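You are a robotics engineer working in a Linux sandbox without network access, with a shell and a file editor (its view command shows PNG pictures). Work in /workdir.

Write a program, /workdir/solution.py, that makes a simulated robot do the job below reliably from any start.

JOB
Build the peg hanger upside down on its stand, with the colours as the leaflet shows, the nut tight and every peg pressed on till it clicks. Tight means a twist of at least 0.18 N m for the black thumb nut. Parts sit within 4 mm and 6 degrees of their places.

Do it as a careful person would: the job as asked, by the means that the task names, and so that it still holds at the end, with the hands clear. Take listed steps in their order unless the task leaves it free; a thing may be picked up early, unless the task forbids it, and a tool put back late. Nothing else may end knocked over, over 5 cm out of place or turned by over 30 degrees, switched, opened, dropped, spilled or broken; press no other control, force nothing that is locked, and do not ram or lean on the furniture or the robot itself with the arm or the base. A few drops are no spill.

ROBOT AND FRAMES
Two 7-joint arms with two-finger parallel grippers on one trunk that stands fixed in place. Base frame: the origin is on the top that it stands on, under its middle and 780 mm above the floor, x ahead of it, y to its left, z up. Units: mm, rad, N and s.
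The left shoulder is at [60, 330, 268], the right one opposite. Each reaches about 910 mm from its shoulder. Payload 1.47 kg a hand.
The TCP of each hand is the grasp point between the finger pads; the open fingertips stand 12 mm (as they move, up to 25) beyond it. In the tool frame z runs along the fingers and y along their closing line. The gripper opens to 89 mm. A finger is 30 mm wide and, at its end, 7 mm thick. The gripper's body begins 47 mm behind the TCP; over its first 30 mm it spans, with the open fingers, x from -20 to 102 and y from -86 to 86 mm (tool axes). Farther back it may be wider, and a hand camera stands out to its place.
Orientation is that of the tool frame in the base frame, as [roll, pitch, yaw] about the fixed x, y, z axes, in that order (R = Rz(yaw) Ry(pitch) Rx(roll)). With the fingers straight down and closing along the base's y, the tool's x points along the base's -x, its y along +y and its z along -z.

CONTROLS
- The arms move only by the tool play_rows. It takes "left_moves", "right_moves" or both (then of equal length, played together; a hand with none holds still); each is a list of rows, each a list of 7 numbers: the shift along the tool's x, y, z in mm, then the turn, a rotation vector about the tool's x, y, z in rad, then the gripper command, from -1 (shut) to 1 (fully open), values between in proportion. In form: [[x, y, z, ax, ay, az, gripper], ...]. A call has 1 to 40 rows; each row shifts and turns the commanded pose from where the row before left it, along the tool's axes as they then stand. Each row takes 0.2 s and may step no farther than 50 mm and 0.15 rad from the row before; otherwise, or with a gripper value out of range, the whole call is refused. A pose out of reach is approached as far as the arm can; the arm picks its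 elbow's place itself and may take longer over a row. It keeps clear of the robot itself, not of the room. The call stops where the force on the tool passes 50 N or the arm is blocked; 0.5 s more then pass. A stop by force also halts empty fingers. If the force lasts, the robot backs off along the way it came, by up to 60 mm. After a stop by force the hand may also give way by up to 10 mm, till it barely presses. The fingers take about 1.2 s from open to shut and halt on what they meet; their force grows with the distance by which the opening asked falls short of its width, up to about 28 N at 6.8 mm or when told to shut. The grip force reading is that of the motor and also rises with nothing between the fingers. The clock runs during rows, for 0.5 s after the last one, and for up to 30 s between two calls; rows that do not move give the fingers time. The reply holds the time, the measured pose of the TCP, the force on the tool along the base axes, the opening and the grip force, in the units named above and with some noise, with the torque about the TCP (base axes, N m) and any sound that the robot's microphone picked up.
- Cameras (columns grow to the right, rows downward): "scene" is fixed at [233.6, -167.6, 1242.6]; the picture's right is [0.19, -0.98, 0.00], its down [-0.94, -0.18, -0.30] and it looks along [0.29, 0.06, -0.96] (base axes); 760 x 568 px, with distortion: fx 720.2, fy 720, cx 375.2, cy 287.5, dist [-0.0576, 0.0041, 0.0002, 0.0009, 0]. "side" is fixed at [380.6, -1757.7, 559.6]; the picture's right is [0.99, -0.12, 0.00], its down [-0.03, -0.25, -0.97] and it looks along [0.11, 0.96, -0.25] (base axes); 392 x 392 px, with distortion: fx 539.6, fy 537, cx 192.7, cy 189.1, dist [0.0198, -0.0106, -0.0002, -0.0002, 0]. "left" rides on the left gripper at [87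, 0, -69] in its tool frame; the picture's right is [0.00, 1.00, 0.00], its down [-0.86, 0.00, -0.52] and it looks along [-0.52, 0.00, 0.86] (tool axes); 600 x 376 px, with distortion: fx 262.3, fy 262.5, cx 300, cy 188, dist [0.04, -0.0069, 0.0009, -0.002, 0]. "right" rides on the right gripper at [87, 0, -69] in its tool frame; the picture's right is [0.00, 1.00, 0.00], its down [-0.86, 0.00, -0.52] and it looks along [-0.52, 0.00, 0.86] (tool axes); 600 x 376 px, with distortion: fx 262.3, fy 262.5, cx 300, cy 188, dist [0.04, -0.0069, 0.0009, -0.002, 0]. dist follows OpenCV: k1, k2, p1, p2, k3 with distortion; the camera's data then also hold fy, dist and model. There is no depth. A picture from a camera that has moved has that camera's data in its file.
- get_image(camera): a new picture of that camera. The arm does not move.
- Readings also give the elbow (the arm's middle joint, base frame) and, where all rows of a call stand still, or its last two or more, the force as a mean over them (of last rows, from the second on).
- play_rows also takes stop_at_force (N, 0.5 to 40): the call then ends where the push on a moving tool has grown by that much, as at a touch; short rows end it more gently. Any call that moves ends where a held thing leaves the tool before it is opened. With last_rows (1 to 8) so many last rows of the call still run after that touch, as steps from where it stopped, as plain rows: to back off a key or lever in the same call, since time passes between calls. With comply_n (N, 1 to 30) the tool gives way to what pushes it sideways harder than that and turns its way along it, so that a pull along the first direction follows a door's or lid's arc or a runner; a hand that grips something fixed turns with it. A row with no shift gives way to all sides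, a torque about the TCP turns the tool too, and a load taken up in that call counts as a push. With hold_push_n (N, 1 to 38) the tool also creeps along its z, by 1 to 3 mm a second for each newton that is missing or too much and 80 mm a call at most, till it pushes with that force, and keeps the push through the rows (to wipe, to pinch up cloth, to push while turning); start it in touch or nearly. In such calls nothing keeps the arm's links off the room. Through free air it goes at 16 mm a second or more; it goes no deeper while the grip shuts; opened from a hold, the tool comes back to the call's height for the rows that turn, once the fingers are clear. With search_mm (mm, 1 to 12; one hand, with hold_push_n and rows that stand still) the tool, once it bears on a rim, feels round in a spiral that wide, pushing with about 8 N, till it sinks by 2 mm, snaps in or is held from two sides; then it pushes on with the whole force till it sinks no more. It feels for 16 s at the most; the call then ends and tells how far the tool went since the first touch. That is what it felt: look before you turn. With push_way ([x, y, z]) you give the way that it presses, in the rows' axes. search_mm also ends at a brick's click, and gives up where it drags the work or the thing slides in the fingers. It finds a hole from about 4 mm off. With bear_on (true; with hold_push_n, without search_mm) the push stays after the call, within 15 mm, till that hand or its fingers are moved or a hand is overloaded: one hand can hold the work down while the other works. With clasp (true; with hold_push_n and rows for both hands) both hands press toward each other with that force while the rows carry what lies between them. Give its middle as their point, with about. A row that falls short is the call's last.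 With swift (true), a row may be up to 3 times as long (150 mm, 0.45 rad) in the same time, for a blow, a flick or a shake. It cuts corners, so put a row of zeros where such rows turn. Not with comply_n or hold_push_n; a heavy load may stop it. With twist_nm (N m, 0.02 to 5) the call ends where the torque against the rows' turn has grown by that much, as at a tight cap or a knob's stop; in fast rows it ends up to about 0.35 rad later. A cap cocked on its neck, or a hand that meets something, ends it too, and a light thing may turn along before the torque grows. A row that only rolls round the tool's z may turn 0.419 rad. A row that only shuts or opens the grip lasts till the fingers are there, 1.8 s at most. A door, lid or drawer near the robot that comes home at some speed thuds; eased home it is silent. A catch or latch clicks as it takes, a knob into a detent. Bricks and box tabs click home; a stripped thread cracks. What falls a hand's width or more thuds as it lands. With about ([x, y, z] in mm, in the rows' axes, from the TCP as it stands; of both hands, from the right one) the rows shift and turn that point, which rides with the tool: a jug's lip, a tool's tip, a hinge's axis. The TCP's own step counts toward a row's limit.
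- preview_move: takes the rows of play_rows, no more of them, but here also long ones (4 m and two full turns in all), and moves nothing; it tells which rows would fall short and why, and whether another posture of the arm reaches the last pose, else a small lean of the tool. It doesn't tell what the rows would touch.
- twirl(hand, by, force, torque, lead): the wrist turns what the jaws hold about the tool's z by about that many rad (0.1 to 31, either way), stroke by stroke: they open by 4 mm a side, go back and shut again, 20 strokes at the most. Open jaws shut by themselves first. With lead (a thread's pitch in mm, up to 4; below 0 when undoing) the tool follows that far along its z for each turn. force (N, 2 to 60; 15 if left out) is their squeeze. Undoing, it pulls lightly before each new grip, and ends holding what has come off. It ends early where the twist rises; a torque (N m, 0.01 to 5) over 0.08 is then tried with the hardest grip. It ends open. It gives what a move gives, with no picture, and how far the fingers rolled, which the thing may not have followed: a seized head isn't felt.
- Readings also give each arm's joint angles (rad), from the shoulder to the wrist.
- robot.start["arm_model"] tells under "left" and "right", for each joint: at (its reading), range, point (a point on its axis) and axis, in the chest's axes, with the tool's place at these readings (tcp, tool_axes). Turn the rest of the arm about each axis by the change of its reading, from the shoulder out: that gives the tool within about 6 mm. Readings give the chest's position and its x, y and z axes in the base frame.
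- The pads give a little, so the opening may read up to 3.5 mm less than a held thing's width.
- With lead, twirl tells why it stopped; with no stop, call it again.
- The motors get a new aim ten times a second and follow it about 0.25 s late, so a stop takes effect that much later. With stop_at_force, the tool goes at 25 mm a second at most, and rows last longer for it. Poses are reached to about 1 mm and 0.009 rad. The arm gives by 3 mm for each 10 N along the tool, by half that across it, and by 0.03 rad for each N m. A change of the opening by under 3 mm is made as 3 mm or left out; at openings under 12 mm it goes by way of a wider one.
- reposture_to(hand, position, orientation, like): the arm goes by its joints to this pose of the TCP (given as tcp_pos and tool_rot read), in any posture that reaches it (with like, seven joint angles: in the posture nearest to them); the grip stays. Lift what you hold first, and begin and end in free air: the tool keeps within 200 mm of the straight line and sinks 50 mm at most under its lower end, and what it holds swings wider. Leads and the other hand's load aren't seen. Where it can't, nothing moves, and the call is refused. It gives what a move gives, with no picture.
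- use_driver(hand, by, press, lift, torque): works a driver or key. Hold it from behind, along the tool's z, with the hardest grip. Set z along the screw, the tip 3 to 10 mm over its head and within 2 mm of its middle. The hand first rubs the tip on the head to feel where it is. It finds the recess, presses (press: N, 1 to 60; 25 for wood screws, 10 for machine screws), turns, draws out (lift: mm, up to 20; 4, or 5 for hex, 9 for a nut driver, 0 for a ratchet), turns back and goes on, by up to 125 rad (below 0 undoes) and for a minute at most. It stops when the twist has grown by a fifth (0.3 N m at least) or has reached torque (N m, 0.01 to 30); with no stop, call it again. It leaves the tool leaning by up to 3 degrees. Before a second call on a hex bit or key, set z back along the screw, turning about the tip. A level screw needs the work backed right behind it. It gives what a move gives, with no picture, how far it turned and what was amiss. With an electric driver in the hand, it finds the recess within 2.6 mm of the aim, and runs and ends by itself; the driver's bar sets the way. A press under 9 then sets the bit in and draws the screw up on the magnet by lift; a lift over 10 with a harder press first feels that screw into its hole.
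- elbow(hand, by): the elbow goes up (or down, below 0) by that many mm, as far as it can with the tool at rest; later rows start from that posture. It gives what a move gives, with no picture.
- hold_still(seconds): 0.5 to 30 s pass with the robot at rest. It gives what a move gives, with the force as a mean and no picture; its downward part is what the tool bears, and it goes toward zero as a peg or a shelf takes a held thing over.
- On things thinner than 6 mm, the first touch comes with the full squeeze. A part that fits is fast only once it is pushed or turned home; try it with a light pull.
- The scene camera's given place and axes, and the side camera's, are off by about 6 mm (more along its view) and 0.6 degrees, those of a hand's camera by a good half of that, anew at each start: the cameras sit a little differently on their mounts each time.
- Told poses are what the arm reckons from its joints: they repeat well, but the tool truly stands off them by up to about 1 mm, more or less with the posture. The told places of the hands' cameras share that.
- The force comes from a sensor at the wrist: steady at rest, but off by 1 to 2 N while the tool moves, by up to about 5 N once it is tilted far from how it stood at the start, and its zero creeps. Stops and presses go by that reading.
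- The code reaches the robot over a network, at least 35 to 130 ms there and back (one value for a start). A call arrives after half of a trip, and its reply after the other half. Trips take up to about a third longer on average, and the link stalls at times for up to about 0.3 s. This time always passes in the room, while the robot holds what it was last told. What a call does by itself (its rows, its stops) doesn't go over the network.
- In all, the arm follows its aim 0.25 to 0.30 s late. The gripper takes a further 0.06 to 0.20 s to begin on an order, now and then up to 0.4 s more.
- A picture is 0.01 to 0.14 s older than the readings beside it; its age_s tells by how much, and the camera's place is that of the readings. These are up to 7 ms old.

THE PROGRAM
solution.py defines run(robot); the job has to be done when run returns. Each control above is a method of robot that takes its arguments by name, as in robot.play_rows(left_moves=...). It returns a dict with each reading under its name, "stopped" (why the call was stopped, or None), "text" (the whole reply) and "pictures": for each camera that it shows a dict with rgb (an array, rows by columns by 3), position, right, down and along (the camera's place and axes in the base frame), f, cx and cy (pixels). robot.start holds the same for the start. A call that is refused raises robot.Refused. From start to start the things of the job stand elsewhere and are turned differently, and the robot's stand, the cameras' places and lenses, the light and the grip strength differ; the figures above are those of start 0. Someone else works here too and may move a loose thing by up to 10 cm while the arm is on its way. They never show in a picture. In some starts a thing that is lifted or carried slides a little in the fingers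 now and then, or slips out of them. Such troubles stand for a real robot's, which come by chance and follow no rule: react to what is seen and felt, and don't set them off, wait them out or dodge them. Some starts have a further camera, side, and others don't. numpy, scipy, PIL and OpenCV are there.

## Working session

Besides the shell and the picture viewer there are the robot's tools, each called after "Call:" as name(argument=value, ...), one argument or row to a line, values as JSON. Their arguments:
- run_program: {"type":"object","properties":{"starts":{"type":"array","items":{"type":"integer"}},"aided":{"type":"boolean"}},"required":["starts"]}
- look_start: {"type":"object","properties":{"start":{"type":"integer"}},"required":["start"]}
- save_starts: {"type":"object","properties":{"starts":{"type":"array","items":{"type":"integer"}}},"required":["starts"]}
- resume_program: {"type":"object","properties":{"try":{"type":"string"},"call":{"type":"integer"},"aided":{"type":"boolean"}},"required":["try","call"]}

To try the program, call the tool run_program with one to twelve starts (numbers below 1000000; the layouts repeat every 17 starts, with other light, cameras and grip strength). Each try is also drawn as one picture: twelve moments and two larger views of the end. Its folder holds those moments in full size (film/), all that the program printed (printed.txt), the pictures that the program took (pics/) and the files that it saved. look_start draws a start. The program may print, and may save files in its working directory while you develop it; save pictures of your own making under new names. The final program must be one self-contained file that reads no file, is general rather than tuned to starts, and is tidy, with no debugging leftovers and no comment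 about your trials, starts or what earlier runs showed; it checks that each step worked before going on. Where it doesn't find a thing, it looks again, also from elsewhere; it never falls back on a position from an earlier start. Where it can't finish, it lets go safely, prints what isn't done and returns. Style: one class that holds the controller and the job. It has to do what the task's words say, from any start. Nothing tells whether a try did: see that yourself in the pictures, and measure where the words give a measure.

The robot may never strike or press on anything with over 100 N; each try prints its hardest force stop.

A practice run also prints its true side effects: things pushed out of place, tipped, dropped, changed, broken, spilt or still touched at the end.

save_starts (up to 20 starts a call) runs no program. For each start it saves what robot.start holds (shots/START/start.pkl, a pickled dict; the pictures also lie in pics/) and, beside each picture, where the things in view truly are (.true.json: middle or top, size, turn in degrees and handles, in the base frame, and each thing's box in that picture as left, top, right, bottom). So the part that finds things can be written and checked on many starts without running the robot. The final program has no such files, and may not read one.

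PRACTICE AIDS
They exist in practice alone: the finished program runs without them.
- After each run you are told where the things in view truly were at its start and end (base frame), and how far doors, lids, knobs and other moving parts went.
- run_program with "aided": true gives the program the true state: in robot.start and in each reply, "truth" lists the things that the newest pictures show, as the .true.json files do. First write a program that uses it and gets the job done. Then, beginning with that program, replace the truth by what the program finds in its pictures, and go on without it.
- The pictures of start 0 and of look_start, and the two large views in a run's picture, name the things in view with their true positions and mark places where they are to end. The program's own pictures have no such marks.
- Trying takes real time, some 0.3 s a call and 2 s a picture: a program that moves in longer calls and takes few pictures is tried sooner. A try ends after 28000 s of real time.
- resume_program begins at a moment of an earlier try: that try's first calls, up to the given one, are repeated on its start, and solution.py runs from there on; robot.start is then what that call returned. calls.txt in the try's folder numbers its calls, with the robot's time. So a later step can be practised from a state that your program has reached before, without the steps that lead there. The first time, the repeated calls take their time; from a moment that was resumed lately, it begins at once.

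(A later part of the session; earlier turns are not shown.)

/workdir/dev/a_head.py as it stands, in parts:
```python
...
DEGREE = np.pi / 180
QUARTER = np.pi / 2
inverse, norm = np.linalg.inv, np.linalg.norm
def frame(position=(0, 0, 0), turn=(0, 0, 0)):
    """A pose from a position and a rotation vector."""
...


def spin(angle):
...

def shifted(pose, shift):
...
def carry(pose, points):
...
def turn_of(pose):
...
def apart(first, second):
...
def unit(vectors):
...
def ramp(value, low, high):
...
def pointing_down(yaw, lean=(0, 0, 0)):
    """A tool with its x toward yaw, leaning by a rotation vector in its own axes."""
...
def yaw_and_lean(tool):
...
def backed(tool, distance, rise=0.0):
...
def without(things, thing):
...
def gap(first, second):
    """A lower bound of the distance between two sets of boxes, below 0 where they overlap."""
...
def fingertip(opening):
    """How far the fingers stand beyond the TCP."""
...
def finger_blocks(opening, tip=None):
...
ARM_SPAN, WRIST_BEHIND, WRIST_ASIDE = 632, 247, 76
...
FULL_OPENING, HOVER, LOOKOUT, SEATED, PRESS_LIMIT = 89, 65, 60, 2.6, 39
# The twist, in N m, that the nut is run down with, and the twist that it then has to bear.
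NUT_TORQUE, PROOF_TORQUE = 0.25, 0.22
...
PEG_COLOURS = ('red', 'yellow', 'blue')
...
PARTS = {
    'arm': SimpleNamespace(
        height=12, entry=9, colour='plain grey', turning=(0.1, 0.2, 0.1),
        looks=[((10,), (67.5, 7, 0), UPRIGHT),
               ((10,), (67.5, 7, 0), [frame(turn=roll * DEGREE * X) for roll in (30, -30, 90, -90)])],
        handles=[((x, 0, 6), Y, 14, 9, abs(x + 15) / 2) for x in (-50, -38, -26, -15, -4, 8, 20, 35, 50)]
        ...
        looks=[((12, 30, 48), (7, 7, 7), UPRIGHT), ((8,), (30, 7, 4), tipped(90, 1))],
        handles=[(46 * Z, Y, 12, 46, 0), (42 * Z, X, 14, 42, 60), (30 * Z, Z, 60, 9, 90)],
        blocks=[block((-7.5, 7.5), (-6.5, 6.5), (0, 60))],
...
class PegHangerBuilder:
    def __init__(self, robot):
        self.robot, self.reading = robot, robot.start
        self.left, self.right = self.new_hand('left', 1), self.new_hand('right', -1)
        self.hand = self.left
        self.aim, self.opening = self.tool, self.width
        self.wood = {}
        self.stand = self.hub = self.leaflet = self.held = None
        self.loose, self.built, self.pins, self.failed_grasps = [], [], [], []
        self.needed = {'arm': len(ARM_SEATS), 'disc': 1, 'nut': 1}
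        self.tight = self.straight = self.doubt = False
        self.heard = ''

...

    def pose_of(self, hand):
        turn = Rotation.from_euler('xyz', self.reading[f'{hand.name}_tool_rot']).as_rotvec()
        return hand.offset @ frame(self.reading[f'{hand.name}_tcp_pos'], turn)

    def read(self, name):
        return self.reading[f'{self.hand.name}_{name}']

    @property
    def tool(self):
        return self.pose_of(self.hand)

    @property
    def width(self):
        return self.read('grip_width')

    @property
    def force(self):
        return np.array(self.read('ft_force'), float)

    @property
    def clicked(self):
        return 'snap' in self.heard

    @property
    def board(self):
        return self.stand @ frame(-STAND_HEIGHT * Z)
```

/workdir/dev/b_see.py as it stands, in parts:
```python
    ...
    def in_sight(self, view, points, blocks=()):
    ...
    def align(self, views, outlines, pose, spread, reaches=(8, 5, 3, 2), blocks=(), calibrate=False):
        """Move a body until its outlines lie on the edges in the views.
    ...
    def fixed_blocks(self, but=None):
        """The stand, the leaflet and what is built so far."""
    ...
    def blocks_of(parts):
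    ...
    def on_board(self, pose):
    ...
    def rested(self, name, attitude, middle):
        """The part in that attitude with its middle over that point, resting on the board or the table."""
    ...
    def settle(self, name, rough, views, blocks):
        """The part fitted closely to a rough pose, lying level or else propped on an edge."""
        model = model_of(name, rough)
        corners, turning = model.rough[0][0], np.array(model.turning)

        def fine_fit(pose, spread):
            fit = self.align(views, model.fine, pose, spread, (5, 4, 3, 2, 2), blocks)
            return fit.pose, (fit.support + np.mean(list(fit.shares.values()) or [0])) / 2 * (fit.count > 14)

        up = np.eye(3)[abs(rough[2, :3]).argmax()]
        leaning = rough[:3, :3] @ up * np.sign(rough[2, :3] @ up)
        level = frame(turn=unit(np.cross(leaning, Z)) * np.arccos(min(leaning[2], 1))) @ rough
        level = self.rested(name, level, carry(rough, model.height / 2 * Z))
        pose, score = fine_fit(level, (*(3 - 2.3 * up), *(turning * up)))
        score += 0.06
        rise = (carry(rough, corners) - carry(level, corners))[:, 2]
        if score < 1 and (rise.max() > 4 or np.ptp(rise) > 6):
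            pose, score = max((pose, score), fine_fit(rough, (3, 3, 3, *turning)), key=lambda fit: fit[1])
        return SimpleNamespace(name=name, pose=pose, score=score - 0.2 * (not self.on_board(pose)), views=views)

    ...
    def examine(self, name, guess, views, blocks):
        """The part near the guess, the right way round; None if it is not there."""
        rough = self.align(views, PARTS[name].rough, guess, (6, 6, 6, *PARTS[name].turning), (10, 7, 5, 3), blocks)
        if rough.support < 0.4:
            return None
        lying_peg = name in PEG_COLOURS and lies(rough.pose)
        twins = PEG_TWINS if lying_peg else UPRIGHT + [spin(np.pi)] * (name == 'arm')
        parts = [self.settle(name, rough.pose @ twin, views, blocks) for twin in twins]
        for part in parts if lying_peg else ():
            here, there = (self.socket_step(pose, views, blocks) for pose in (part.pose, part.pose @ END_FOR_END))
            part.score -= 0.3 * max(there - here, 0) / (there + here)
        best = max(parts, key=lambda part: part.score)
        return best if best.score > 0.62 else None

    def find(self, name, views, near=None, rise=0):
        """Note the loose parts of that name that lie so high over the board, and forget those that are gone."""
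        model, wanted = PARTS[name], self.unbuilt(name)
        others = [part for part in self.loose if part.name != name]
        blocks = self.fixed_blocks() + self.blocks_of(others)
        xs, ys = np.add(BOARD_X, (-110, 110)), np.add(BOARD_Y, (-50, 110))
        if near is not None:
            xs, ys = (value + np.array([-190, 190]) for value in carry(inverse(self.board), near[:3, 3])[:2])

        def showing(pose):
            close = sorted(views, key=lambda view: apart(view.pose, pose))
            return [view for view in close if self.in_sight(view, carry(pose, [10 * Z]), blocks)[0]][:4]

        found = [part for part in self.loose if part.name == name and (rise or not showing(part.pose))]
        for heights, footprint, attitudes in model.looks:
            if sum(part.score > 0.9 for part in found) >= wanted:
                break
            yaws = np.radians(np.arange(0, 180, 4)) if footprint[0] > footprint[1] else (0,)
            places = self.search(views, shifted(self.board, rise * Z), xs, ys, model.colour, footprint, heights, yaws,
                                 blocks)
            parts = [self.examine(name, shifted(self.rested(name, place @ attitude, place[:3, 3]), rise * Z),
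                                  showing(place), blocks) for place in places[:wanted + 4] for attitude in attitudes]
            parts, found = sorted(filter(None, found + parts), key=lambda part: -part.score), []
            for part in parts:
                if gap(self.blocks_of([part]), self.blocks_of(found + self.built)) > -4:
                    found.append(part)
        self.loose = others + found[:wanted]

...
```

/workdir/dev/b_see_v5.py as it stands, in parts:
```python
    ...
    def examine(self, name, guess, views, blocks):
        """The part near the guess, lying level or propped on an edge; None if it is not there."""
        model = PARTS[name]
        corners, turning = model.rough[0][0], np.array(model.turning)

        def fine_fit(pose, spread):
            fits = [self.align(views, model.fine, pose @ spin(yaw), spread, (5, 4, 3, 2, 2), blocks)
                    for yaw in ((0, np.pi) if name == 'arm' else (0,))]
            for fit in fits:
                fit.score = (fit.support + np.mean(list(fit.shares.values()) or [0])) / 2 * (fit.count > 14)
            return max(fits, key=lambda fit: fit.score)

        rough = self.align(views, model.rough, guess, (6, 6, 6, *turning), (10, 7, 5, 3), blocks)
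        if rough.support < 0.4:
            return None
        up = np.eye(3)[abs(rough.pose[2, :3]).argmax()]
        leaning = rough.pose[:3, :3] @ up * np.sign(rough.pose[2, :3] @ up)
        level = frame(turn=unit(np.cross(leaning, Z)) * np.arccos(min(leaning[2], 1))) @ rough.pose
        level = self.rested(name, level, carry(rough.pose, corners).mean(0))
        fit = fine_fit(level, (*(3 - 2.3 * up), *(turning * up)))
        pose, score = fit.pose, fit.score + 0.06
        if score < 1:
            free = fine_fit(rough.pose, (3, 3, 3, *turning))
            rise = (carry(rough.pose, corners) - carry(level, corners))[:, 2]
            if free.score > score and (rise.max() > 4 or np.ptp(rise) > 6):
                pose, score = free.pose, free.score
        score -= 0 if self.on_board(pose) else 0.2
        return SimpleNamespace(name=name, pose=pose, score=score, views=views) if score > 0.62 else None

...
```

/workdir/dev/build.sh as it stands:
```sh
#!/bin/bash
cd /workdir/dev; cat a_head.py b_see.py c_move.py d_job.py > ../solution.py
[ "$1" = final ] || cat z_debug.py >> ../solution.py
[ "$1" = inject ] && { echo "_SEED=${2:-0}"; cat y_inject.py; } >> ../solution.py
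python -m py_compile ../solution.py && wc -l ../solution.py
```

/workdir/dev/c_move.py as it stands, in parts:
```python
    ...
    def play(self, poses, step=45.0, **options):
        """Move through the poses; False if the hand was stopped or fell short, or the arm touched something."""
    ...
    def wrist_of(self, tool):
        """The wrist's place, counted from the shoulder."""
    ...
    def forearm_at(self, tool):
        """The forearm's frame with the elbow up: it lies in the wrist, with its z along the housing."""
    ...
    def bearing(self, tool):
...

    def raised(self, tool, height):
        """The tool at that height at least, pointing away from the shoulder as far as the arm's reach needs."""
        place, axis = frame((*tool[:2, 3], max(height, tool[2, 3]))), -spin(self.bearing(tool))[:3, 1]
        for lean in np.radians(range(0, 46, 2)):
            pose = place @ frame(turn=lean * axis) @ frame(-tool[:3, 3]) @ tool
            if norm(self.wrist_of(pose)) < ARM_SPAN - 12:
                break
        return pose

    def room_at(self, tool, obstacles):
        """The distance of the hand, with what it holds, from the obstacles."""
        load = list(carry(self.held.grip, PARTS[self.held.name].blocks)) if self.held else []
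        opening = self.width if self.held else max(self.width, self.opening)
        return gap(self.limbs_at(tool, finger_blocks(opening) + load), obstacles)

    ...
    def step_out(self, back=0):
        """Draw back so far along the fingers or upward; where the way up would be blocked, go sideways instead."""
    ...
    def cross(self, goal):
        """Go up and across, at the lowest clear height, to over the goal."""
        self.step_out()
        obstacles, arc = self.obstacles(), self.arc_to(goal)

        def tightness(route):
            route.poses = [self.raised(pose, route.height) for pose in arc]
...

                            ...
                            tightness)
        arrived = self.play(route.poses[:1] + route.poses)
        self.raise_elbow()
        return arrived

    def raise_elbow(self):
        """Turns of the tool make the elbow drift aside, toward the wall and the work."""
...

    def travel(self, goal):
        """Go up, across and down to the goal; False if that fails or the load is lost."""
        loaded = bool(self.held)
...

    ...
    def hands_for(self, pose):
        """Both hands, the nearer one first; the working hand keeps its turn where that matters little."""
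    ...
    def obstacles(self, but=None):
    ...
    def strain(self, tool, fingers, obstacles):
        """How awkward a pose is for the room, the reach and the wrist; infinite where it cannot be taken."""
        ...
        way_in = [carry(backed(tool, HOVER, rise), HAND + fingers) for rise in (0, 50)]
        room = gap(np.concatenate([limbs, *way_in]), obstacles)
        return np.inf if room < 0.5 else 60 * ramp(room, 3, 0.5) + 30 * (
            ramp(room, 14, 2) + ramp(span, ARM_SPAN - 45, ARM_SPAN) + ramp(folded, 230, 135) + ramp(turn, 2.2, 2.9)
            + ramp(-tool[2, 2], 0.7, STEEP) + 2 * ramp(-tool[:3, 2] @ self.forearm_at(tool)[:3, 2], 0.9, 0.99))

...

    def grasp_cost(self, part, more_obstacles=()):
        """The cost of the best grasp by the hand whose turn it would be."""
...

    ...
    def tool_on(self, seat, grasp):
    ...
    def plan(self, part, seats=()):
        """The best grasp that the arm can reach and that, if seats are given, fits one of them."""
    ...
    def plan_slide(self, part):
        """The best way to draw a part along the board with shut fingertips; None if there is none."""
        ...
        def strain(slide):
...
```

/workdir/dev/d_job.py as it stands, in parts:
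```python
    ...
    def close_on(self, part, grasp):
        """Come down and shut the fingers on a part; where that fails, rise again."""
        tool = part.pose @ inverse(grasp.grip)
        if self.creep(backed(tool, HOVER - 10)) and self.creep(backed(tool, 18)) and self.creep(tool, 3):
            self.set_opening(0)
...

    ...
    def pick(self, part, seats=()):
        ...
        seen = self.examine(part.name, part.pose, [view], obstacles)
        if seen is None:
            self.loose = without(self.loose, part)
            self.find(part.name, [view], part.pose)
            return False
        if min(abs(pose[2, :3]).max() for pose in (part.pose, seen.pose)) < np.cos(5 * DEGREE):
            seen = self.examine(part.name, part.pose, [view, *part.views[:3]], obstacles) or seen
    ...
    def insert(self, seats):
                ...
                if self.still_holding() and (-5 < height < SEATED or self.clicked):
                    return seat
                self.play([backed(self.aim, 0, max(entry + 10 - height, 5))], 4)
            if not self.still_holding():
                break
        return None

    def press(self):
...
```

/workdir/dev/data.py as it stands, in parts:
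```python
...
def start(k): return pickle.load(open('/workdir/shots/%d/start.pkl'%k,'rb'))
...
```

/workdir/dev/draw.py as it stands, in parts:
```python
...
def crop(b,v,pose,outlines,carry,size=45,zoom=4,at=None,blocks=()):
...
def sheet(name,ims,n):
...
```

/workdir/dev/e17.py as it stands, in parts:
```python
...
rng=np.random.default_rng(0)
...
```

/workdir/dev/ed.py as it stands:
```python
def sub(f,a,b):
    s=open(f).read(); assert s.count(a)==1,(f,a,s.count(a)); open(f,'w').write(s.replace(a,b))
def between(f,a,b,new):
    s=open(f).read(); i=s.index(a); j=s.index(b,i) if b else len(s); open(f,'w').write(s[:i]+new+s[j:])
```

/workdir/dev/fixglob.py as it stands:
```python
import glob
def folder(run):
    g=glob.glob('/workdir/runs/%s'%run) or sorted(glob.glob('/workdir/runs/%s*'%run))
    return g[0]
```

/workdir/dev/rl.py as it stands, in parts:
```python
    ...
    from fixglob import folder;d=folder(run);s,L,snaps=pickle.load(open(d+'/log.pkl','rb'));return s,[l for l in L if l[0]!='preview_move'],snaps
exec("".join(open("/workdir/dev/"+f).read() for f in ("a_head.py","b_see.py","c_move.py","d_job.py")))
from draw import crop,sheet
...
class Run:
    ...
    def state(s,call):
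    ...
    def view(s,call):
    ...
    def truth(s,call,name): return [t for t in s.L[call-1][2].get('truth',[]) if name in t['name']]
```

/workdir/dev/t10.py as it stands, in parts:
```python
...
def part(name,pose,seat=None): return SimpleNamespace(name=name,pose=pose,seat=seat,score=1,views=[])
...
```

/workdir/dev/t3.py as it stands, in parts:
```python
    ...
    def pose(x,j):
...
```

```bash
cd /workdir/dev; python - <<'E'
from ed import *
between('c_move.py',"    def raised(self, tool, height):","    def room_at(",'''    def bend_of(self, tool):
        """How far the wrist is from being stretched straight or bent over backward."""
        backward, aside, _ = tool[:3, 2] @ self.forearm_at(tool)[:3, :3]
        return 0.9 * abs(aside) - backward

    def raised(self, tool, height):
        """The tool at that height at least, leaning inward as far as the wrist needs and outward as the reach does."""
        place, axis = frame((*tool[:2, 3], max(height, tool[2, 3]))), -spin(self.bearing(tool))[:3, 1]

        def leaning(degrees):
            return place @ frame(turn=degrees * DEGREE * axis) @ frame(-tool[:3, 3]) @ tool

        lean = 0
        while lean > -50 and self.bend_of(leaning(lean)) < 0.45:
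            lean -= 2
        while lean < 44 and norm(self.wrist_of(leaning(lean))) > ARM_SPAN - 12:
            lean += 2
        return leaning(lean)

''')
sub('c_move.py',"""        self.raise_elbow()
        return arrived
""","""        self.raise_elbow()
        return arrived and not self.flipped
""")
between('c_move.py',"    @property\n    def flipped","    def travel(",'''    @property
    def flipped(self):
        """Whether the wrist is bent over backward, which puts the forearm where it is not expected."""
        return self.read('joint angles')[5] < -0.3

    def motion_by(self, angles):
        """How the hand is moved from its start by those joint angles."""
        model, motion = self.robot.start['arm_model'][self.hand.name], np.eye(4)
        for point, axis, turn in zip(np.add(model['point'], self.reading['chest position']), model['axis'],
                                     angles - model['at']):
            motion = motion @ frame(point, turn * np.array(axis)) @ frame(-point)
        return motion

    def turn_joints(self, goals):
        """Take some joints, given by their index, to those angles."""
        first = np.array(self.read('joint angles'))
        last = [goals.get(index, angle) for index, angle in enumerate(first)]
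        at_start = inverse(self.motion_by(first)) @ self.tool
        self.play([self.motion_by(angles) @ at_start for angles in np.linspace(first, last, 16)])

    def ease_arm(self):
        """Hold the tool upright at an easy distance from the shoulder, with the wrist the right way round."""
        if self.flipped:
            self.step_out()
            self.play([backed(self.aim, 0, max(380 - self.aim[2, 3], 0))])
            ahead = self.read('joint angles')[0] + self.hand.side * self.bearing(self.aim)
            for goals in ({0: ahead, 5: -0.4}, {4: 0, 6: 0}, {5: 1.0}):
                self.turn_joints(goals)
        way = (self.aim[:3, 3] - self.hand.shoulder) * (1, 1, 0)
        place = self.aim[:3, 3] + unit(way) * np.clip(norm(way), 380, 600) - way
        self.cross(shifted(pointing_down(yaw_and_lean(self.aim)[0]), place))

''')
sub('c_move.py',"""        room = gap(np.concatenate([limbs, *way_in]), obstacles)
        return np.inf if room < 0.5 else 60 * ramp(room, 3, 0.5) + 30 * (""","""        room = gap(np.concatenate([limbs, *way_in]), obstacles)
        failures = sum(apart(tool, failed) + 80 * norm(turn_of(inverse(tool) @ failed)) < 25
                       for failed in self.failed_poses if apart(tool, failed) < 25)
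        return np.inf if room < 0.5 else 25 * failures + 60 * ramp(room, 3, 0.5) + 30 * (""")
between('c_move.py',"        tool = part.pose @ inverse(grasp.grip)\n        repeats","    def grasp_cost(",'''        fingers = finger_blocks(grasp.opening, fingertip(grasp.width))
        return self.strain(part.pose @ inverse(grasp.grip), fingers, obstacles)

''')
for f in ('a_head.py','d_job.py'):
    s=open(f).read().replace('failed_grasps','failed_poses');open(f,'w').write(s)
sub('d_job.py',"""                    return seat
                self.play([backed(self.aim, 0, max(entry + 10 - height, 5))], 4)
""","""                    return seat
                if height > entry + 12:
                    self.failed_poses.append(self.tool_on(seat, part))
                    seats = without(seats, seat)
                self.play([backed(self.aim, 0, max(entry + 10 - height, 5))], 4)
""")
E
./build.sh; python sm.py 031_start115 | cut -c1-1200; python det.py 031_start115 0 400 '[=<>] (plan|examine|find |hunt|pick|slide)' | grep -v -E "find (arm|disc|red|yellow|blue)" | sed -n 1,60p | cut -c1-190
```

```text
1740 ../solution.py
== 031_start115 Stopped: the nut part could not be picked up. / Not done: 1 x nut not mounted, 1 x red not mounted, 4 x yellow not mounted, 4 x blue not mounted, nut not tight, arms not lined up. / calls 218 pics 53 time 527.8 cpu 58
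~ ~ ~ at stand [ 1.05 -0.16  1.99] | arm@53: L4 f3 | arm@80: L3 f2 | arm@107: g(c34,p-10) L-1 | arm@133: g(c33,p0) PICKFAIL g(c40,p-0) nohub L-0 | disc@161: L-1 | nut@186: PICKFAIL NG NG ~ g(c36,p13) PICKFAIL ~ NG NG ~ NG NG SLIDE_OUT@195 ~ ~ PICKFAIL HUNT@197 NG NG ~ NG NG SLIDE_OUT@200 ~ PICKFAIL HUNT@201 NG NG ~ NG NG SLIDE_OUT@204 ~ PICKFAIL HUNT@205 NG NG ~ NG NG SLIDE_OUT@208 ~ PICKFAIL HUNT@209 NG NG ~ NG NG SLIDE_OUT@212 ~ PICKFAIL HUNT@213 NG NG ~ NG NG SLIDE_OUT@216 ~ PICKFAIL ~
30 find nut -> None nutP(559.0 -228.9 6.2 y44.8 t27.4)s0.69 TRUE [562.0, -232.0, 12.0] y-178.0 t26 d[ 0.9 -1.   0.1]
53 pick armP(323.6 -365.1 8.5 y-58.4)s1.02 [seatP(490.3 42.5 89.1 y89.7)] call 53
53 plan armP(323.6 -365.1 8.5 y-58.4)s1.02 -> grasp(c14 o28 T(-16.3 -0.0 31.3 y180.0 p28 r-0)) 
55 examine -> armP(323.8 -365.2 8.4 y-58.4)s1.01 TRUE [324.0, -366.0, 19.0] y-58.0 t0 d[ 0.2 -0.8  0.6]
63 pick -> True 
79 pick armP(461.7 -213.6 8.2 y-56.6)s1.03 [seatP(408.9 -36.8 89.1 y179.8)] call 80
79 plan armP(461.7 -213.6 8.2 y-56.6)s1.03 -> grasp(c22 o28 T(-2.6 -0.0 31.3 y180.0 p34 r-0)) 
82 examine -> armP(461.8 -213.6 8.5 y-56.7)s1.06 TRUE [463.0, -214.0, 19.0] y-57.0 t0 d[ 1.2 -0.4  0.5]
90 pick -> True 
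106 pick armP(325.4 -219.7 8.7 y44.9)s1.02 [seatP(488.5 -117.8 89.1 y-89.8)] call 107
106 plan armP(325.4 -219.7 8.7 y44.9)s1.02 -> grasp(c34 o28 T(-6.7 -0.0 29.4 y0.0 p-10 r-0)) 
110 examine -> armP(324.2 -220.0 8.4 y45.0)s0.96 TRUE [325.0, -220.0, 19.0] y45.0 t0 d[0.8 0.  0.6]
118 pick -> True 
132 pick armP(377.3 -104.7 8.9 y-131.4)s0.99 [seatP(567.6 -38.5 89.1 y-0.6)] call 133
132 plan armP(377.3 -104.7 8.9 y-131.4)s0.99 -> grasp(c33 o28 T(20.0 -0.0 27.2 y-0.0 p0 r-0)) 
135 examine -> armP(376.2 -104.6 8.4 y-131.5)s1.01 TRUE [377.0, -105.0, 19.0] y-131.0 t0 d[ 0.8 -0.4  0.6]
135 pick -> False 
135 pick armP(376.2 -104.6 8.4 y-131.5)s0.99 [seatP(567.6 -38.5 89.1 y-0.6)] call 136
135 plan armP(376.2 -104.6 8.4 y-131.5)s0.99 -> grasp(c40 o28 T(35.0 0.0 27.2 y-0.0 p-0 r0)) 
138 examine -> armP(376.1 -104.6 8.3 y-131.5)s1.01 TRUE [377.0, -105.0, 19.0] y-131.0 t0 d[ 0.9 -0.4  0.7]
146 pick -> True 
160 pick discP(555.5 -126.0 8.3 y45.2)s0.76 [24] call 161
160 plan discP(555.5 -126.0 8.3 y45.2)s0.76 -> grasp(c19 o69 T(0.9 -3.4 28.5 y105.0 p40 r0)) 
163 examine -> discP(554.4 -126.4 8.3 y45.2)s0.99 TRUE [555.0, -127.0, 13.0] y144.0 t0 d[ 0.6 -0.6  0.7]
171 pick -> True 
185 pick nutP(559.0 -228.9 6.2 y44.8 t27.4)s0.69 [24] call 186
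185 plan nutP(559.0 -228.9 6.2 y44.8 t27.4)s0.69 -> grasp(c0 o42 T(0.0 0.2 27.0 y90.0 p1 r-0)) 
188 examine -> None 
188 find nut -> None nutP(599.9 -56.2 19.2 y46.4 t33.5)s0.73 TRUE [562.0, -232.0, 12.0] y-176.0 t25 d[ -39.1 -179.2  -12.7]
188 pick -> False 
188 pick nutP(599.9 -56.2 19.2 y46.4 t33.5)s0.73 [24] call 189
188 plan nutP(599.9 -56.2 19.2 y46.4 t33.5)s0.73 -> None 
188 plan nutP(599.9 -56.2 19.2 y46.4 t33.5)s0.73 -> None 
190 plan nutP(599.9 -56.2 19.2 y46.4 t33.5)s0.73 -> grasp(c36 o35 T(3.5 2.0 31.6 y-150.0 p13 r-0)) 
192 examine -> None 
192 find nut -> None nutP(493.2 -141.4 19.9 y-75.2 t42.4)s0.70 TRUE [562.0, -232.0, 12.0] y-176.0 t25 d[ 67.9 -86.3 -12.7]
192 pick -> False 
192 pick nutP(493.2 -141.4 19.9 y-75.2 t42.4)s0.70 [24] call 193
194 plan nutP(493.2 -141.4 19.9 y-75.2 t42.4)s0.70 -> None 
194 plan nutP(493.2 -141.4 19.9 y-75.2 t42.4)s0.70 -> None 
195 plan nutP(493.2 -141.4 19.9 y-75.2 t42.4)s0.70 -> None 
195 plan nutP(493.2 -141.4 19.9 y-75.2 t42.4)s0.70 -> None 
195 slide_out nutP(493.2 -141.4 19.9 y-75.2 t42.4)s0.70 call 195
196 plan_slide nutP(493.2 -141.4 19.9 y-75.2 t42.4)s0.70 -> None 
197 plan_slide nutP(493.2 -141.4 19.9 y-75.2 t42.4)s0.70 -> None 
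197 slide_out -> None 
197 pick -> False 
197 hunt nut T(540.3 400.1 407.6 y8.1 p0 r-0) call 197
198 find nut -> None nutP(610.3 -26.1 27.8 y-13.7 t92.1)s0.80 TRUE [562.0, -232.0, 12.0] y-176.0 t25 d[ -42.  -207.5  -15.5]
198 hunt -> None 
198 pick nutP(610.3 -26.1 27.8 y-13.7 t92.1)s0.80 [24] call 199
198 plan nutP(610.3 -26.1 27.8 y-13.7 t92.1)s0.80 -> None 
198 plan nutP(610.3 -26.1 27.8 y-13.7 t92.1)s0.80 -> None 
200 plan nutP(610.3 -26.1 27.8 y-13.7 t92.1)s0.80 -> None 
200 plan nutP(610.3 -26.1 27.8 y-13.7 t92.1)s0.80 -> None 
200 slide_out nutP(610.3 -26.1 27.8 y-13.7 t92.1)s0.80 call 200
200 plan_slide nutP(610.3 -26.1 27.8 y-13.7 t92.1)s0.80 -> None 
201 plan_slide nutP(610.3 -26.1 27.8 y-13.7 t92.1)s0.80 -> None 
201 slide_out -> None 
201 pick -> False 
```

```bash
cd /workdir/dev; grep -n "bend_of\|failed_poses\|def turn_joints" *_head.py c_move.py d_job.py | grep -v _v; cat draw.py; cat e18.py
```

```text
a_head.py:345:        self.loose, self.built, self.pins, self.failed_poses = [], [], [], []
c_move.py:57:    def bend_of(self, tool):
c_move.py:70:        while lean > -50 and self.bend_of(leaning(lean)) < 0.45:
c_move.py:149:    def turn_joints(self, goals):
c_move.py:259:                       for failed in self.failed_poses if apart(tool, failed) < 25)
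d_job.py:44:        self.failed_poses.append(tool)
d_job.py:52:        self.failed_poses.append(tool)
d_job.py:209:                    self.failed_poses.append(self.tool_on(seat, part))
import cv2,numpy as np
def crop(b,v,pose,outlines,carry,size=45,zoom=4,at=None,blocks=()):
    c=b.project(v,carry(pose,[at if at is not None else np.vstack([s for s,_ in outlines]).mean(0)]))[0]
    M=np.float32([[zoom,0,(size-c[0])*zoom],[0,zoom,(size-c[1])*zoom]])
    im=cv2.warpAffine(np.uint8(np.clip(255*(v.rgb/255)**0.75,0,255)),M,(2*size*zoom,)*2,flags=cv2.INTER_CUBIC)
    for s,_ in outlines:
        l=b.outline(v,pose,s,blocks)
        if l:
            for p in l[1]: cv2.circle(im,tuple(int(round(x)) for x in M@[*p,1]),1,(255,0,255),-1)
    return im
def sheet(name,ims,n):
    ims=ims+[0*ims[0]]*(-len(ims)%n)
    cv2.imwrite('/workdir/pics/'+name,np.vstack([np.hstack(ims[i:i+n]) for i in range(0,len(ims),n)])[...,::-1])
from rl import *
import json,os
def shot(n):
    s=pickle.load(open(f'/workdir/shots/{n}/start.pkl','rb')); b=PegHangerBuilder(Replay(s))
    t=json.load(open(f'/workdir/shots/{n}/pics/000_scene.true.json'))
    return s,b,t
def sview(b,s,cam):
    b.robot.pic=s['pictures'][cam]; b.hand=b.left if cam=='left' else b.right; return b.take_view(cam=='scene')
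TRUE=frame((490.3,-37.5,89),44.7*DEGREE*Z)
NS=sorted(int(x) for x in os.listdir('/workdir/shots'))
if __name__=='__main__':
  x,y=np.meshgrid(np.arange(-360,360,10.),np.arange(-170,60,10.)); G=np.dstack([x,y,0*x-80])
  for n in NS:
    s,b,t=shot(n); tt=t if isinstance(t,list) else t['things']
    stand=TRUE; o=[]
    for cam in ('scene','right'):
        v=sview(b,s,cam); P=carry(stand,G); seen=b.in_sight(v,P.reshape(-1,3)).reshape(x.shape)
        T=b.sample(v.tone,b.project(v,P))[seen]
        o+=[b.wood[cam],np.median(T,0) if seen.any() else None]
        if cam=='scene':
            g=b.guess_stands([v]); hub=np.median(b.sample(v.tone,b.project(v,carry(stand,[drum(18,(0,))])))[0],0)-o[1]
    print(n,n%17,'S',o[0],o[1],'hub',hub,'R',o[2],o[3],[ (int(apart(q,stand)),int(heading(q[:,0])/DEGREE)) for q in g[:2]])
```

```bash
cd /workdir/dev; cat > n1.py <<'E'
from rl import *
R=Run('031_start115');b=R.state(186)
print([p for p in R.pics if p>180])
ims=[]
nut=[p for p in b.loose if p.name=='nut'][0]
t=R.truth(189,'nut');print(t)
for c in [p for p in R.pics if p<32][1:]+[189]:
    v=R.view(c)
    if b.in_sight(v,carry(nut.pose,[6*Z]))[0]:
        ims.append(crop(b,v,nut.pose,PARTS['nut'].fine,carry,size=40,zoom=4));print(c)
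for c,P in ((189,frame((599.9,-56.2,19.2))),(193,frame((493.2,-141.4,19.9))),(199,frame((610.3,-26.1,20)))):
    ims.append(crop(b,R.view(c),P,PARTS['nut'].fine[:1],carry,size=40,zoom=4))
sheet('c10_a.png',ims,4)
E
python n1.py
```

```text
[184, 186, 189, 193, 199, 203, 207, 211, 215]
[{'name': 'black thumb nut', 'centre': [562.0, -232.0, 12.0], 'size': [28.0, 28.0, 13.0], 'yaw': -176.0, 'tilt': 25, 'foot_top_z': [-2.0, 26.0]}]
8
11
14
25
28
31
189
```

View /workdir/pics/c10_a.png

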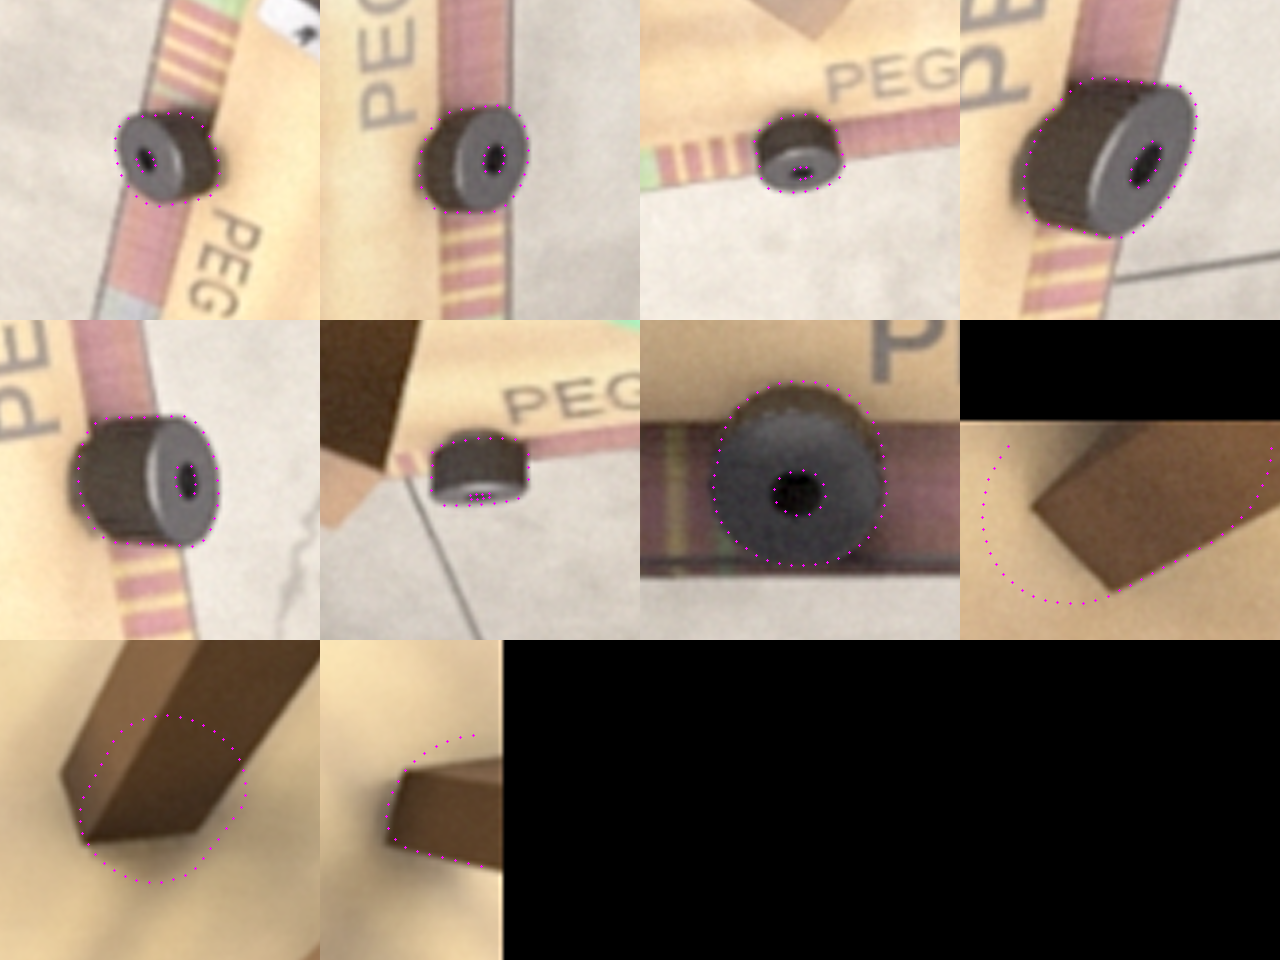

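```bash
cd /workdir/dev; python - <<'E'
from ed import *
sub('b_see.py',"score=score - 0.2 * (not self.on_board(pose)), views=views)","score=score, views=views)")
sub('b_see.py',"        return best if best.score > 0.62 else None","        return best if best.score > LEAST_SCORE else None")
sub('b_see.py',"""            parts, found = sorted(filter(None, found + parts), key=lambda part: -part.score), []
            for part in parts:
                if gap(self.blocks_of([part]), self.blocks_of(found + self.built)) > -4:
                    found.append(part)
""","""            for part in filter(None, parts):
                part.score -= 0.15 * (not self.on_board(part.pose))
                part.score -= 0.1 * sum(apart(part.pose, pose) < 20 for other, pose in self.mirages if other == name)
            parts, found = sorted(filter(None, found + parts), key=lambda part: -part.score), []
            for part in parts:
                room = gap(self.blocks_of([part]), self.fixed_blocks() + self.blocks_of(found))
                if part.score > LEAST_SCORE and room > -4:
                    found.append(part)
""")
sub('a_head.py',"self.loose, self.built, self.pins, self.failed_poses = [], [], [], []","self.loose, self.built, self.pins, self.failed_poses, self.mirages = [], [], [], [], []")
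sub('a_head.py',"# The twist, in N m,","# The share of a part's outline that the pictures have to confirm.\nLEAST_SCORE = 0.62\n# The twist, in N m,")
E
cat > n2.py <<'E'
from rl import *
R=Run('031_start115');b=R.state(186);b.mirages=[];b.failed_poses=[]
nut=[p for p in b.loose if p.name=='nut'][0]
v=R.view(189)
ob=b.obstacles(but=nut)
r=b.align([v],PARTS['nut'].rough,nut.pose,(6,6,6,.2,.2,0),(10,7,5,3),ob);print(r.support,r.pose[:3,3])
p=b.settle('nut',r.pose,[v],ob);print(p.score,p.pose[:3,3],np.degrees(np.arccos(p.pose[2,2])))
for c in (189,193,199,203,207):
    b.loose=[p for p in b.loose if p.name!='nut'];b.find('nut',[R.view(c)]);print(c,[(p.pose[:3,3].round(),round(p.score,2)) for p in b.loose if p.name=='nut'])
E
python n2.py
```

```text
0.6530612244897959 [ 559.31 -229.95   10.34]
0.7989241803278688 [ 559.32 -229.92   10.38] 22.65094482184042
189 [(array([ 563., -234.,   -0.]), np.float64(0.66))]
193 []
199 []
203 []
207 []
```

```bash
cd /workdir/dev; python - <<'E'
from ed import *
sub('d_job.py',"""        if seen is None:
            self.loose = without(self.loose, part)
""","""        if seen is None:
            self.failed_poses.append(part.pose @ inverse(grasp.grip))
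            self.mirages.append((part.name, part.pose))
            self.loose = without(self.loose, part)
""")
E
python sm.py 031_start254 | cut -c1-1500; python det.py 031_start254 300 600 '[=<>] (plan|examine|find |hunt|slide)' | grep -v -E "find (arm|disc|red|nut|blue)" | tail -42 | cut -c1-210
```

```text
== 031_start254 The yellow part slipped out of the fingers. / The yellow part slipped out of the fingers. / Stopped: the yellow part could not be picked up. / Not done: 2 x yellow not mounted, 4 x blue not mounted, arms not lined up. / calls 435 pics 98 time 1103.0 cpu 119
~ ~ ~ at stand [ 0.13 -1.4   2.76] | arm@54: PICKFAIL L-0 | arm@92: L4 f5 | arm@118: g(c34,p-10) L7 f7 | arm@144: NG g(c133,pt90) PICKFAIL g(c34,p-10) L4 f5 | disc@173: L22 f22 | nut@198: L-1 | straight@222: [ 0.8 -1.1 -0.9 0.4] -[0.4 0.2] [ 0.9 0.1 -0.9 0.4] -[0.5 0.5] T true-1 -2 -3 -2 h[-1.0] | tighten@235: twistTrue | red@265: ~ L1 snap22 | yellow@296: L0 snap22 | yellow@326: L1 snap19 | yellow@356: thud-0 STOP[#367  the held thing left the tool; the commanded ] TRAVELFAIL HUNT@367 thud0 STOP[#380  the held thing left the tool; the commanded ] TRAVELFAIL HUNT@380 NG NG ~ NG NG SLIDE_OUT@387 ~ PICKFAIL HUNT@388 NG NG ~ NG NG SLIDE_OUT@393 ~ PICKFAIL HUNT@394 NG NG ~ NG NG SLIDE_OUT@401 ~ PICKFAIL HUNT@402 NG NG ~ NG NG SLIDE_OUT@407 ~ PICKFAIL HUNT@408 NG NG ~ NG NG SLIDE_OUT@413 ~ PICKFAIL HUNT@414 NG NG ~ NG NG SLIDE_OUT@419 ~ PICKFAIL HUNT@420 NG NG ~ NG NG SLIDE_OUT@425 ~ PICKFAIL HUNT@426 NG NG ~ g(c30,p-1) PICKFAIL ~
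411 hunt -> None 
411 plan yellowP(636.0 -29.4 8.2 y47.7)s1.01 -> None 
411 plan yellowP(636.0 -29.4 8.2 y47.7)s1.01 -> None 
413 plan yellowP(636.0 -29.4 8.2 y47.7)s1.01 -> None 
413 plan yellowP(636.0 -29.4 8.2 y47.7)s1.01 -> None 
413 slide_out yellowP(636.0 -29.4 8.2 y47.7)s1.01 call 413
413 plan_slide yellowP(636.0 -29.4 8.2 y47.7)s1.01 -> None 
414 plan_slide yellowP(636.0 -29.4 8.2 y47.7)s1.01 -> None 
414 slide_out -> None 
414 hunt yellow T(539.7 400.8 407.9 y8.2 p-0 r0) call 414
415 find yellow -> None yellowP(774.6 115.6 7.9 y43.0)s1.04 TRUE [774.0, 117.0, 39.0] y44.0 t0 d[-0.6  1.4  1.1]
417 find yellow -> None yellowP(774.6 115.6 7.9 y43.0)s1.04 TRUE [774.0, 117.0, 39.0] y44.0 t0 d[-0.6  1.4  1.1] yellowP(635.8 -29.0 8.1 y52.1)s0.98 TRUE [629.0, -52.0, 15.0] y-15.0 t91 d[ -6.8 -23.  -23.1]
417 hunt -> None 
417 plan yellowP(635.8 -29.0 8.1 y52.1)s0.98 -> None 
417 plan yellowP(635.8 -29.0 8.1 y52.1)s0.98 -> None 
419 plan yellowP(635.8 -29.0 8.1 y52.1)s0.98 -> None 
419 plan yellowP(635.8 -29.0 8.1 y52.1)s0.98 -> None 
419 slide_out yellowP(635.8 -29.0 8.1 y52.1)s0.98 call 419
419 plan_slide yellowP(635.8 -29.0 8.1 y52.1)s0.98 -> None 
420 plan_slide yellowP(635.8 -29.0 8.1 y52.1)s0.98 -> None 
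420 slide_out -> None 
420 hunt yellow T(540.0 400.1 408.5 y8.5 p-0 r-0) call 420
421 find yellow -> None yellowP(774.6 115.6 7.9 y43.0)s1.04 TRUE [774.0, 117.0, 39.0] y44.0 t0 d[-0.6  1.4  1.1]
423 find yellow -> None yellowP(774.6 115.6 7.9 y43.0)s1.04 TRUE [774.0, 117.0, 39.0] y44.0 t0 d[-0.6  1.4  1.1] yellowP(636.4 -29.7 8.0 y52.8)s0.85 TRUE [629.0, -52.0, 15.0] y-15.0 t91 d[ -7.4 -22.3 -23. ]
423 hunt -> None 
423 plan yellowP(636.4 -29.7 8.0 y52.8)s0.85 -> None 
423 plan yellowP(636.4 -29.7 8.0 y52.8)s0.85 -> None 
425 plan yellowP(636.4 -29.7 8.0 y52.8)s0.85 -> None 
425 plan yellowP(636.4 -29.7 8.0 y52.8)s0.85 -> None 
425 slide_out yellowP(636.4 -29.7 8.0 y52.8)s0.85 call 425
425 plan_slide yellowP(636.4 -29.7 8.0 y52.8)s0.85 -> None 
426 plan_slide yellowP(636.4 -29.7 8.0 y52.8)s0.85 -> None 
426 slide_out -> None 
426 hunt yellow T(539.8 400.2 407.7 y8.2 p-0 r-0) call 426
427 find yellow -> None yellowP(774.6 115.6 7.9 y43.0)s1.04 TRUE [774.0, 117.0, 39.0] y44.0 t0 d[-0.6  1.4  1.1]
429 find yellow -> None yellowP(774.6 115.6 7.9 y43.0)s1.04 TRUE [774.0, 117.0, 39.0] y44.0 t0 d[-0.6  1.4  1.1] yellowP(636.6 -25.0 12.3 y47.2 t4.4)s0.95 TRUE [629.0, -52.0, 15.0] y-15.0 t91 d[ -9.  -25.2 -27.
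429 hunt -> None 
429 plan yellowP(636.6 -25.0 12.3 y47.2 t4.4)s0.95 -> None 
429 plan yellowP(636.6 -25.0 12.3 y47.2 t4.4)s0.95 -> None 
431 plan yellowP(636.6 -25.0 12.3 y47.2 t4.4)s0.95 -> grasp(c30 o19 T(7.2 -0.0 60.0 y0.0 p-1 r-0)) 
433 examine -> yellowP(633.9 -26.6 11.3 y69.3 t15.0)s0.76 TRUE [629.0, -52.0, 15.0] y-15.0 t91 d[-12.6 -24.7 -25.3]
433 examine -> None 
```

View /workdir/runs/031_start254/film.png

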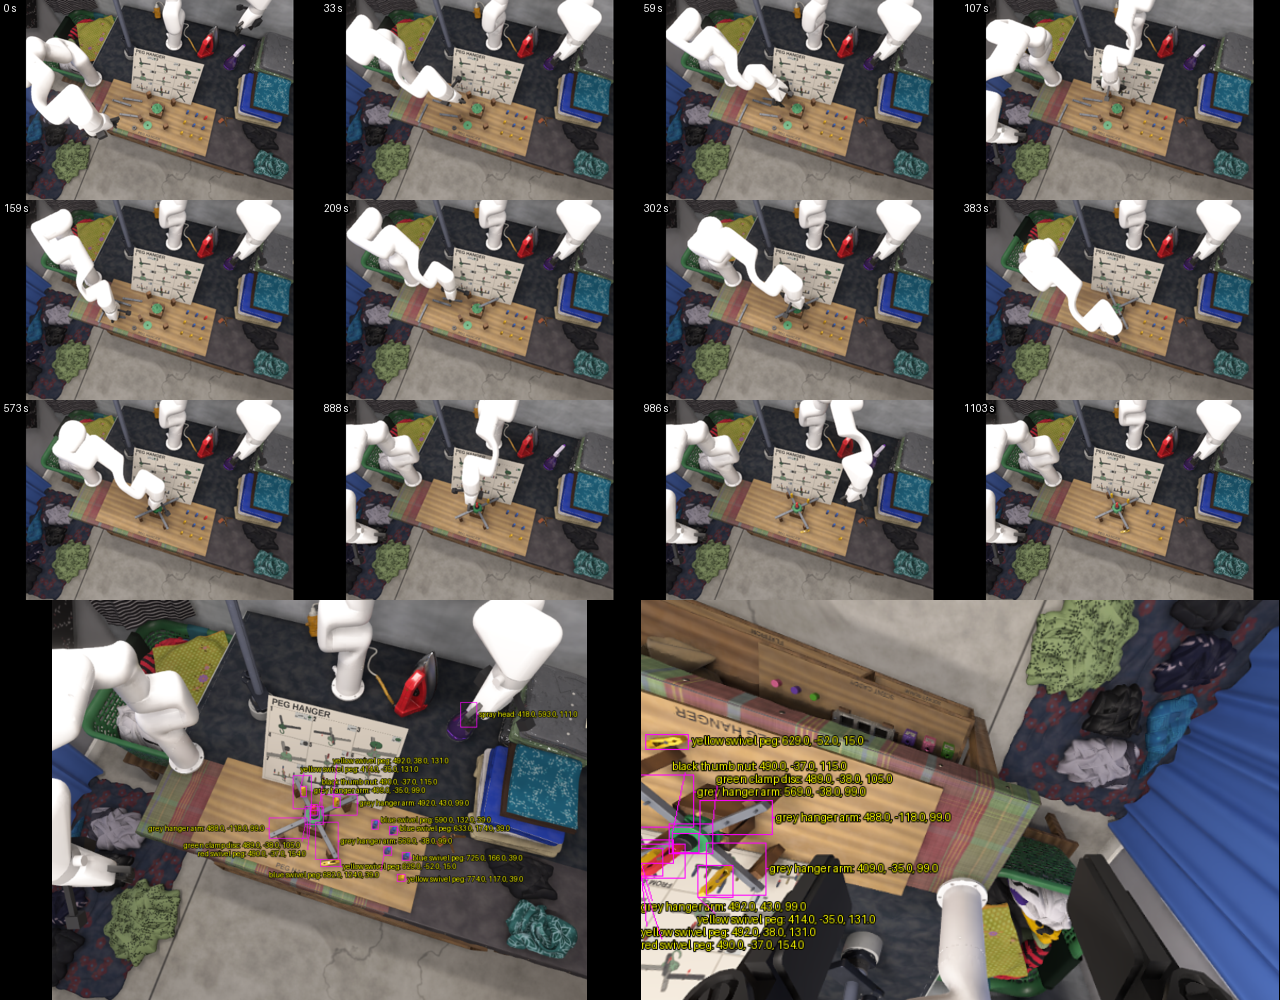

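```bash
cd /workdir/dev; cat > m1.py <<'E'
"""m1.py CALL N [name]: share of random lying parts near the stand that have a grasp / a slide"""
from rl import *
import time
def setup(run='031_start254',call=356):
    R=Run(run);b=R.state(call);b.mirages=[];b.failed_poses=[];b.reach_cost=lambda *a:0
    return R,b
def sample(b,name,rng,rmax=190):
    while True:
        r,a=rmax*np.sqrt(rng.random()),rng.random()*2*np.pi
        att=spin(rng.random()*2*np.pi)
        if name in PEG_COLOURS: att=att@frame(turn=QUARTER*X)
        p=SimpleNamespace(name=name,pose=b.rested(name,att,b.stand[:3,3]+r*spin(a)[:3,0]),views=[],score=1)
        if gap(b.blocks_of([p]),b.obstacles())>0.5 and b.on_board(p.pose): return p
def solve(b,p,slide=True):
    b.loose.append(p)
    try:
        for h in b.hands_for(p.pose):
            b.hand=h
            g=b.plan(p)
            if g: return 'g',g
    finally: b.loose=without(b.loose,p)
    if slide:
      for h in b.hands_for(p.pose):
        b.hand=h
        s=b.plan_slide(p)
        if s: return 's',s
    return '-',None
def picture(b,res,name):
    im=np.full((900,900,3),255,np.uint8);f=lambda P:np.int32((P[:,:2]-b.stand[:2,3])[:,::-1]*(-2,-2)+450)
    for c in b.obstacles(): cv2.polylines(im,[cv2.convexHull(f(np.array(c)))],True,(120,120,120),1)
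    for k,p in res:
        cv2.polylines(im,[cv2.convexHull(f(b.blocks_of([p])[0]))],True,{'g':(0,170,0),'s':(255,0,0),'-':(0,0,255)}[k],1+(k=='-'))
    cv2.imwrite('/workdir/pics/'+name,im)
if __name__=='__main__':
    R,b=setup(sys.argv[1],int(sys.argv[2]));rng=np.random.default_rng(1);res=[];t=time.time()
    name=sys.argv[5] if len(sys.argv)>5 else 'yellow'
    print([p.name for p in b.built])
    for i in range(int(sys.argv[3])):
        p=sample(b,name,rng);k,g=solve(b,p);res.append((k,p))
    print({k:sum(r[0]==k for r in res) for k in 'gs-'},time.time()-t);picture(b,res,sys.argv[4])
E
python det.py 031_start254 380 388 '[=<>] (find |hunt|slide)' | cut -c1-250; timeout 560 python m1.py 031_start254 356 80 c10_b.png
```

```text
380 hunt yellow T(614.3 -30.6 219.7 y-16.9 p1 r-1) call 380
382 find yellow -> None yellowP(773.1 114.8 8.0 y43.5)s1.06 TRUE [774.0, 117.0, 39.0] y44.0 t0 d[0.9 2.2 1. ]
385 find yellow -> None yellowP(774.2 115.6 8.0 y45.4)s1.00 TRUE [774.0, 117.0, 39.0] y44.0 t0 d[-0.2  1.4  1. ] yellowP(636.1 -25.0 13.9 y-15.2 t90.0)s0.97 TRUE [629.0, -52.0, 15.0] y-15.0 t91 d[0.8 2.  1.1]
385 hunt -> None 
387 slide_out yellowP(636.1 -25.0 13.9 y-15.2 t90.0)s0.97 call 387
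388 slide_out -> None 
388 hunt yellow T(540.0 399.9 408.4 y8.5 p0 r-0) call 388
['arm', 'arm', 'arm', 'arm', 'disc', 'nut', 'red', 'yellow', 'yellow']
{'g': 57, 's': 8, '-': 15} 104.5553846359253
```

View /workdir/pics/c10_b.png

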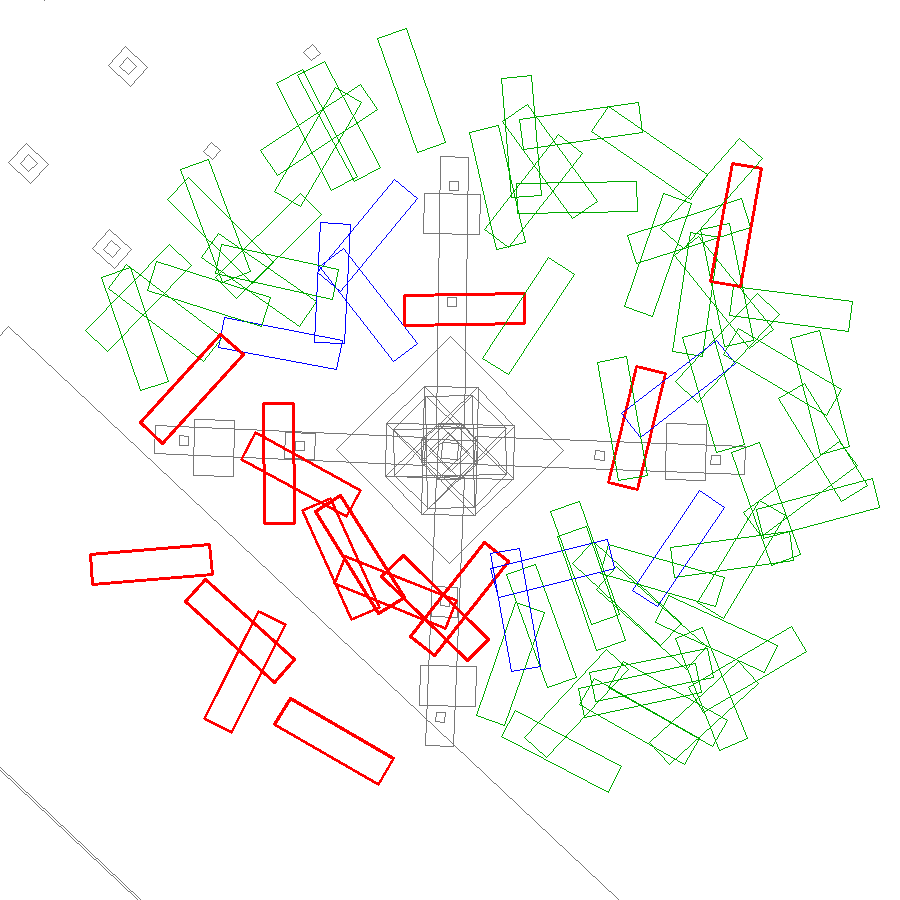

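```bash
cd /workdir/dev; python - <<'E'
from ed import *
sub('m1.py',"and b.on_board(p.pose): return p","and b.on_board(p.pose) and carry(inverse(b.leaflet),b.blocks_of([p])[0])[:,2].min()>0: return p")
sub('a_head.py',"handles=[(46 * Z, Y, 12, 46, 0), (42 * Z, X, 14, 42, 60), (30 * Z, Z, 60, 9, 90)],",
"handles=[(46 * Z, Y, 12, 46, 0), (42 * Z, X, 14, 42, 60), (30 * Z, Z, 60, 9, 90), (8 * Z, Y, 12, 6, 150),\n                 (8 * Z, X, 14, 6, 150)],")
E
timeout 580 python m1.py 031_start254 356 150 c10_b.png
```

```text
['arm', 'arm', 'arm', 'arm', 'disc', 'nut', 'red', 'yellow', 'yellow']
{'g': 121, 's': 12, '-': 17} 199.9263894557953
```

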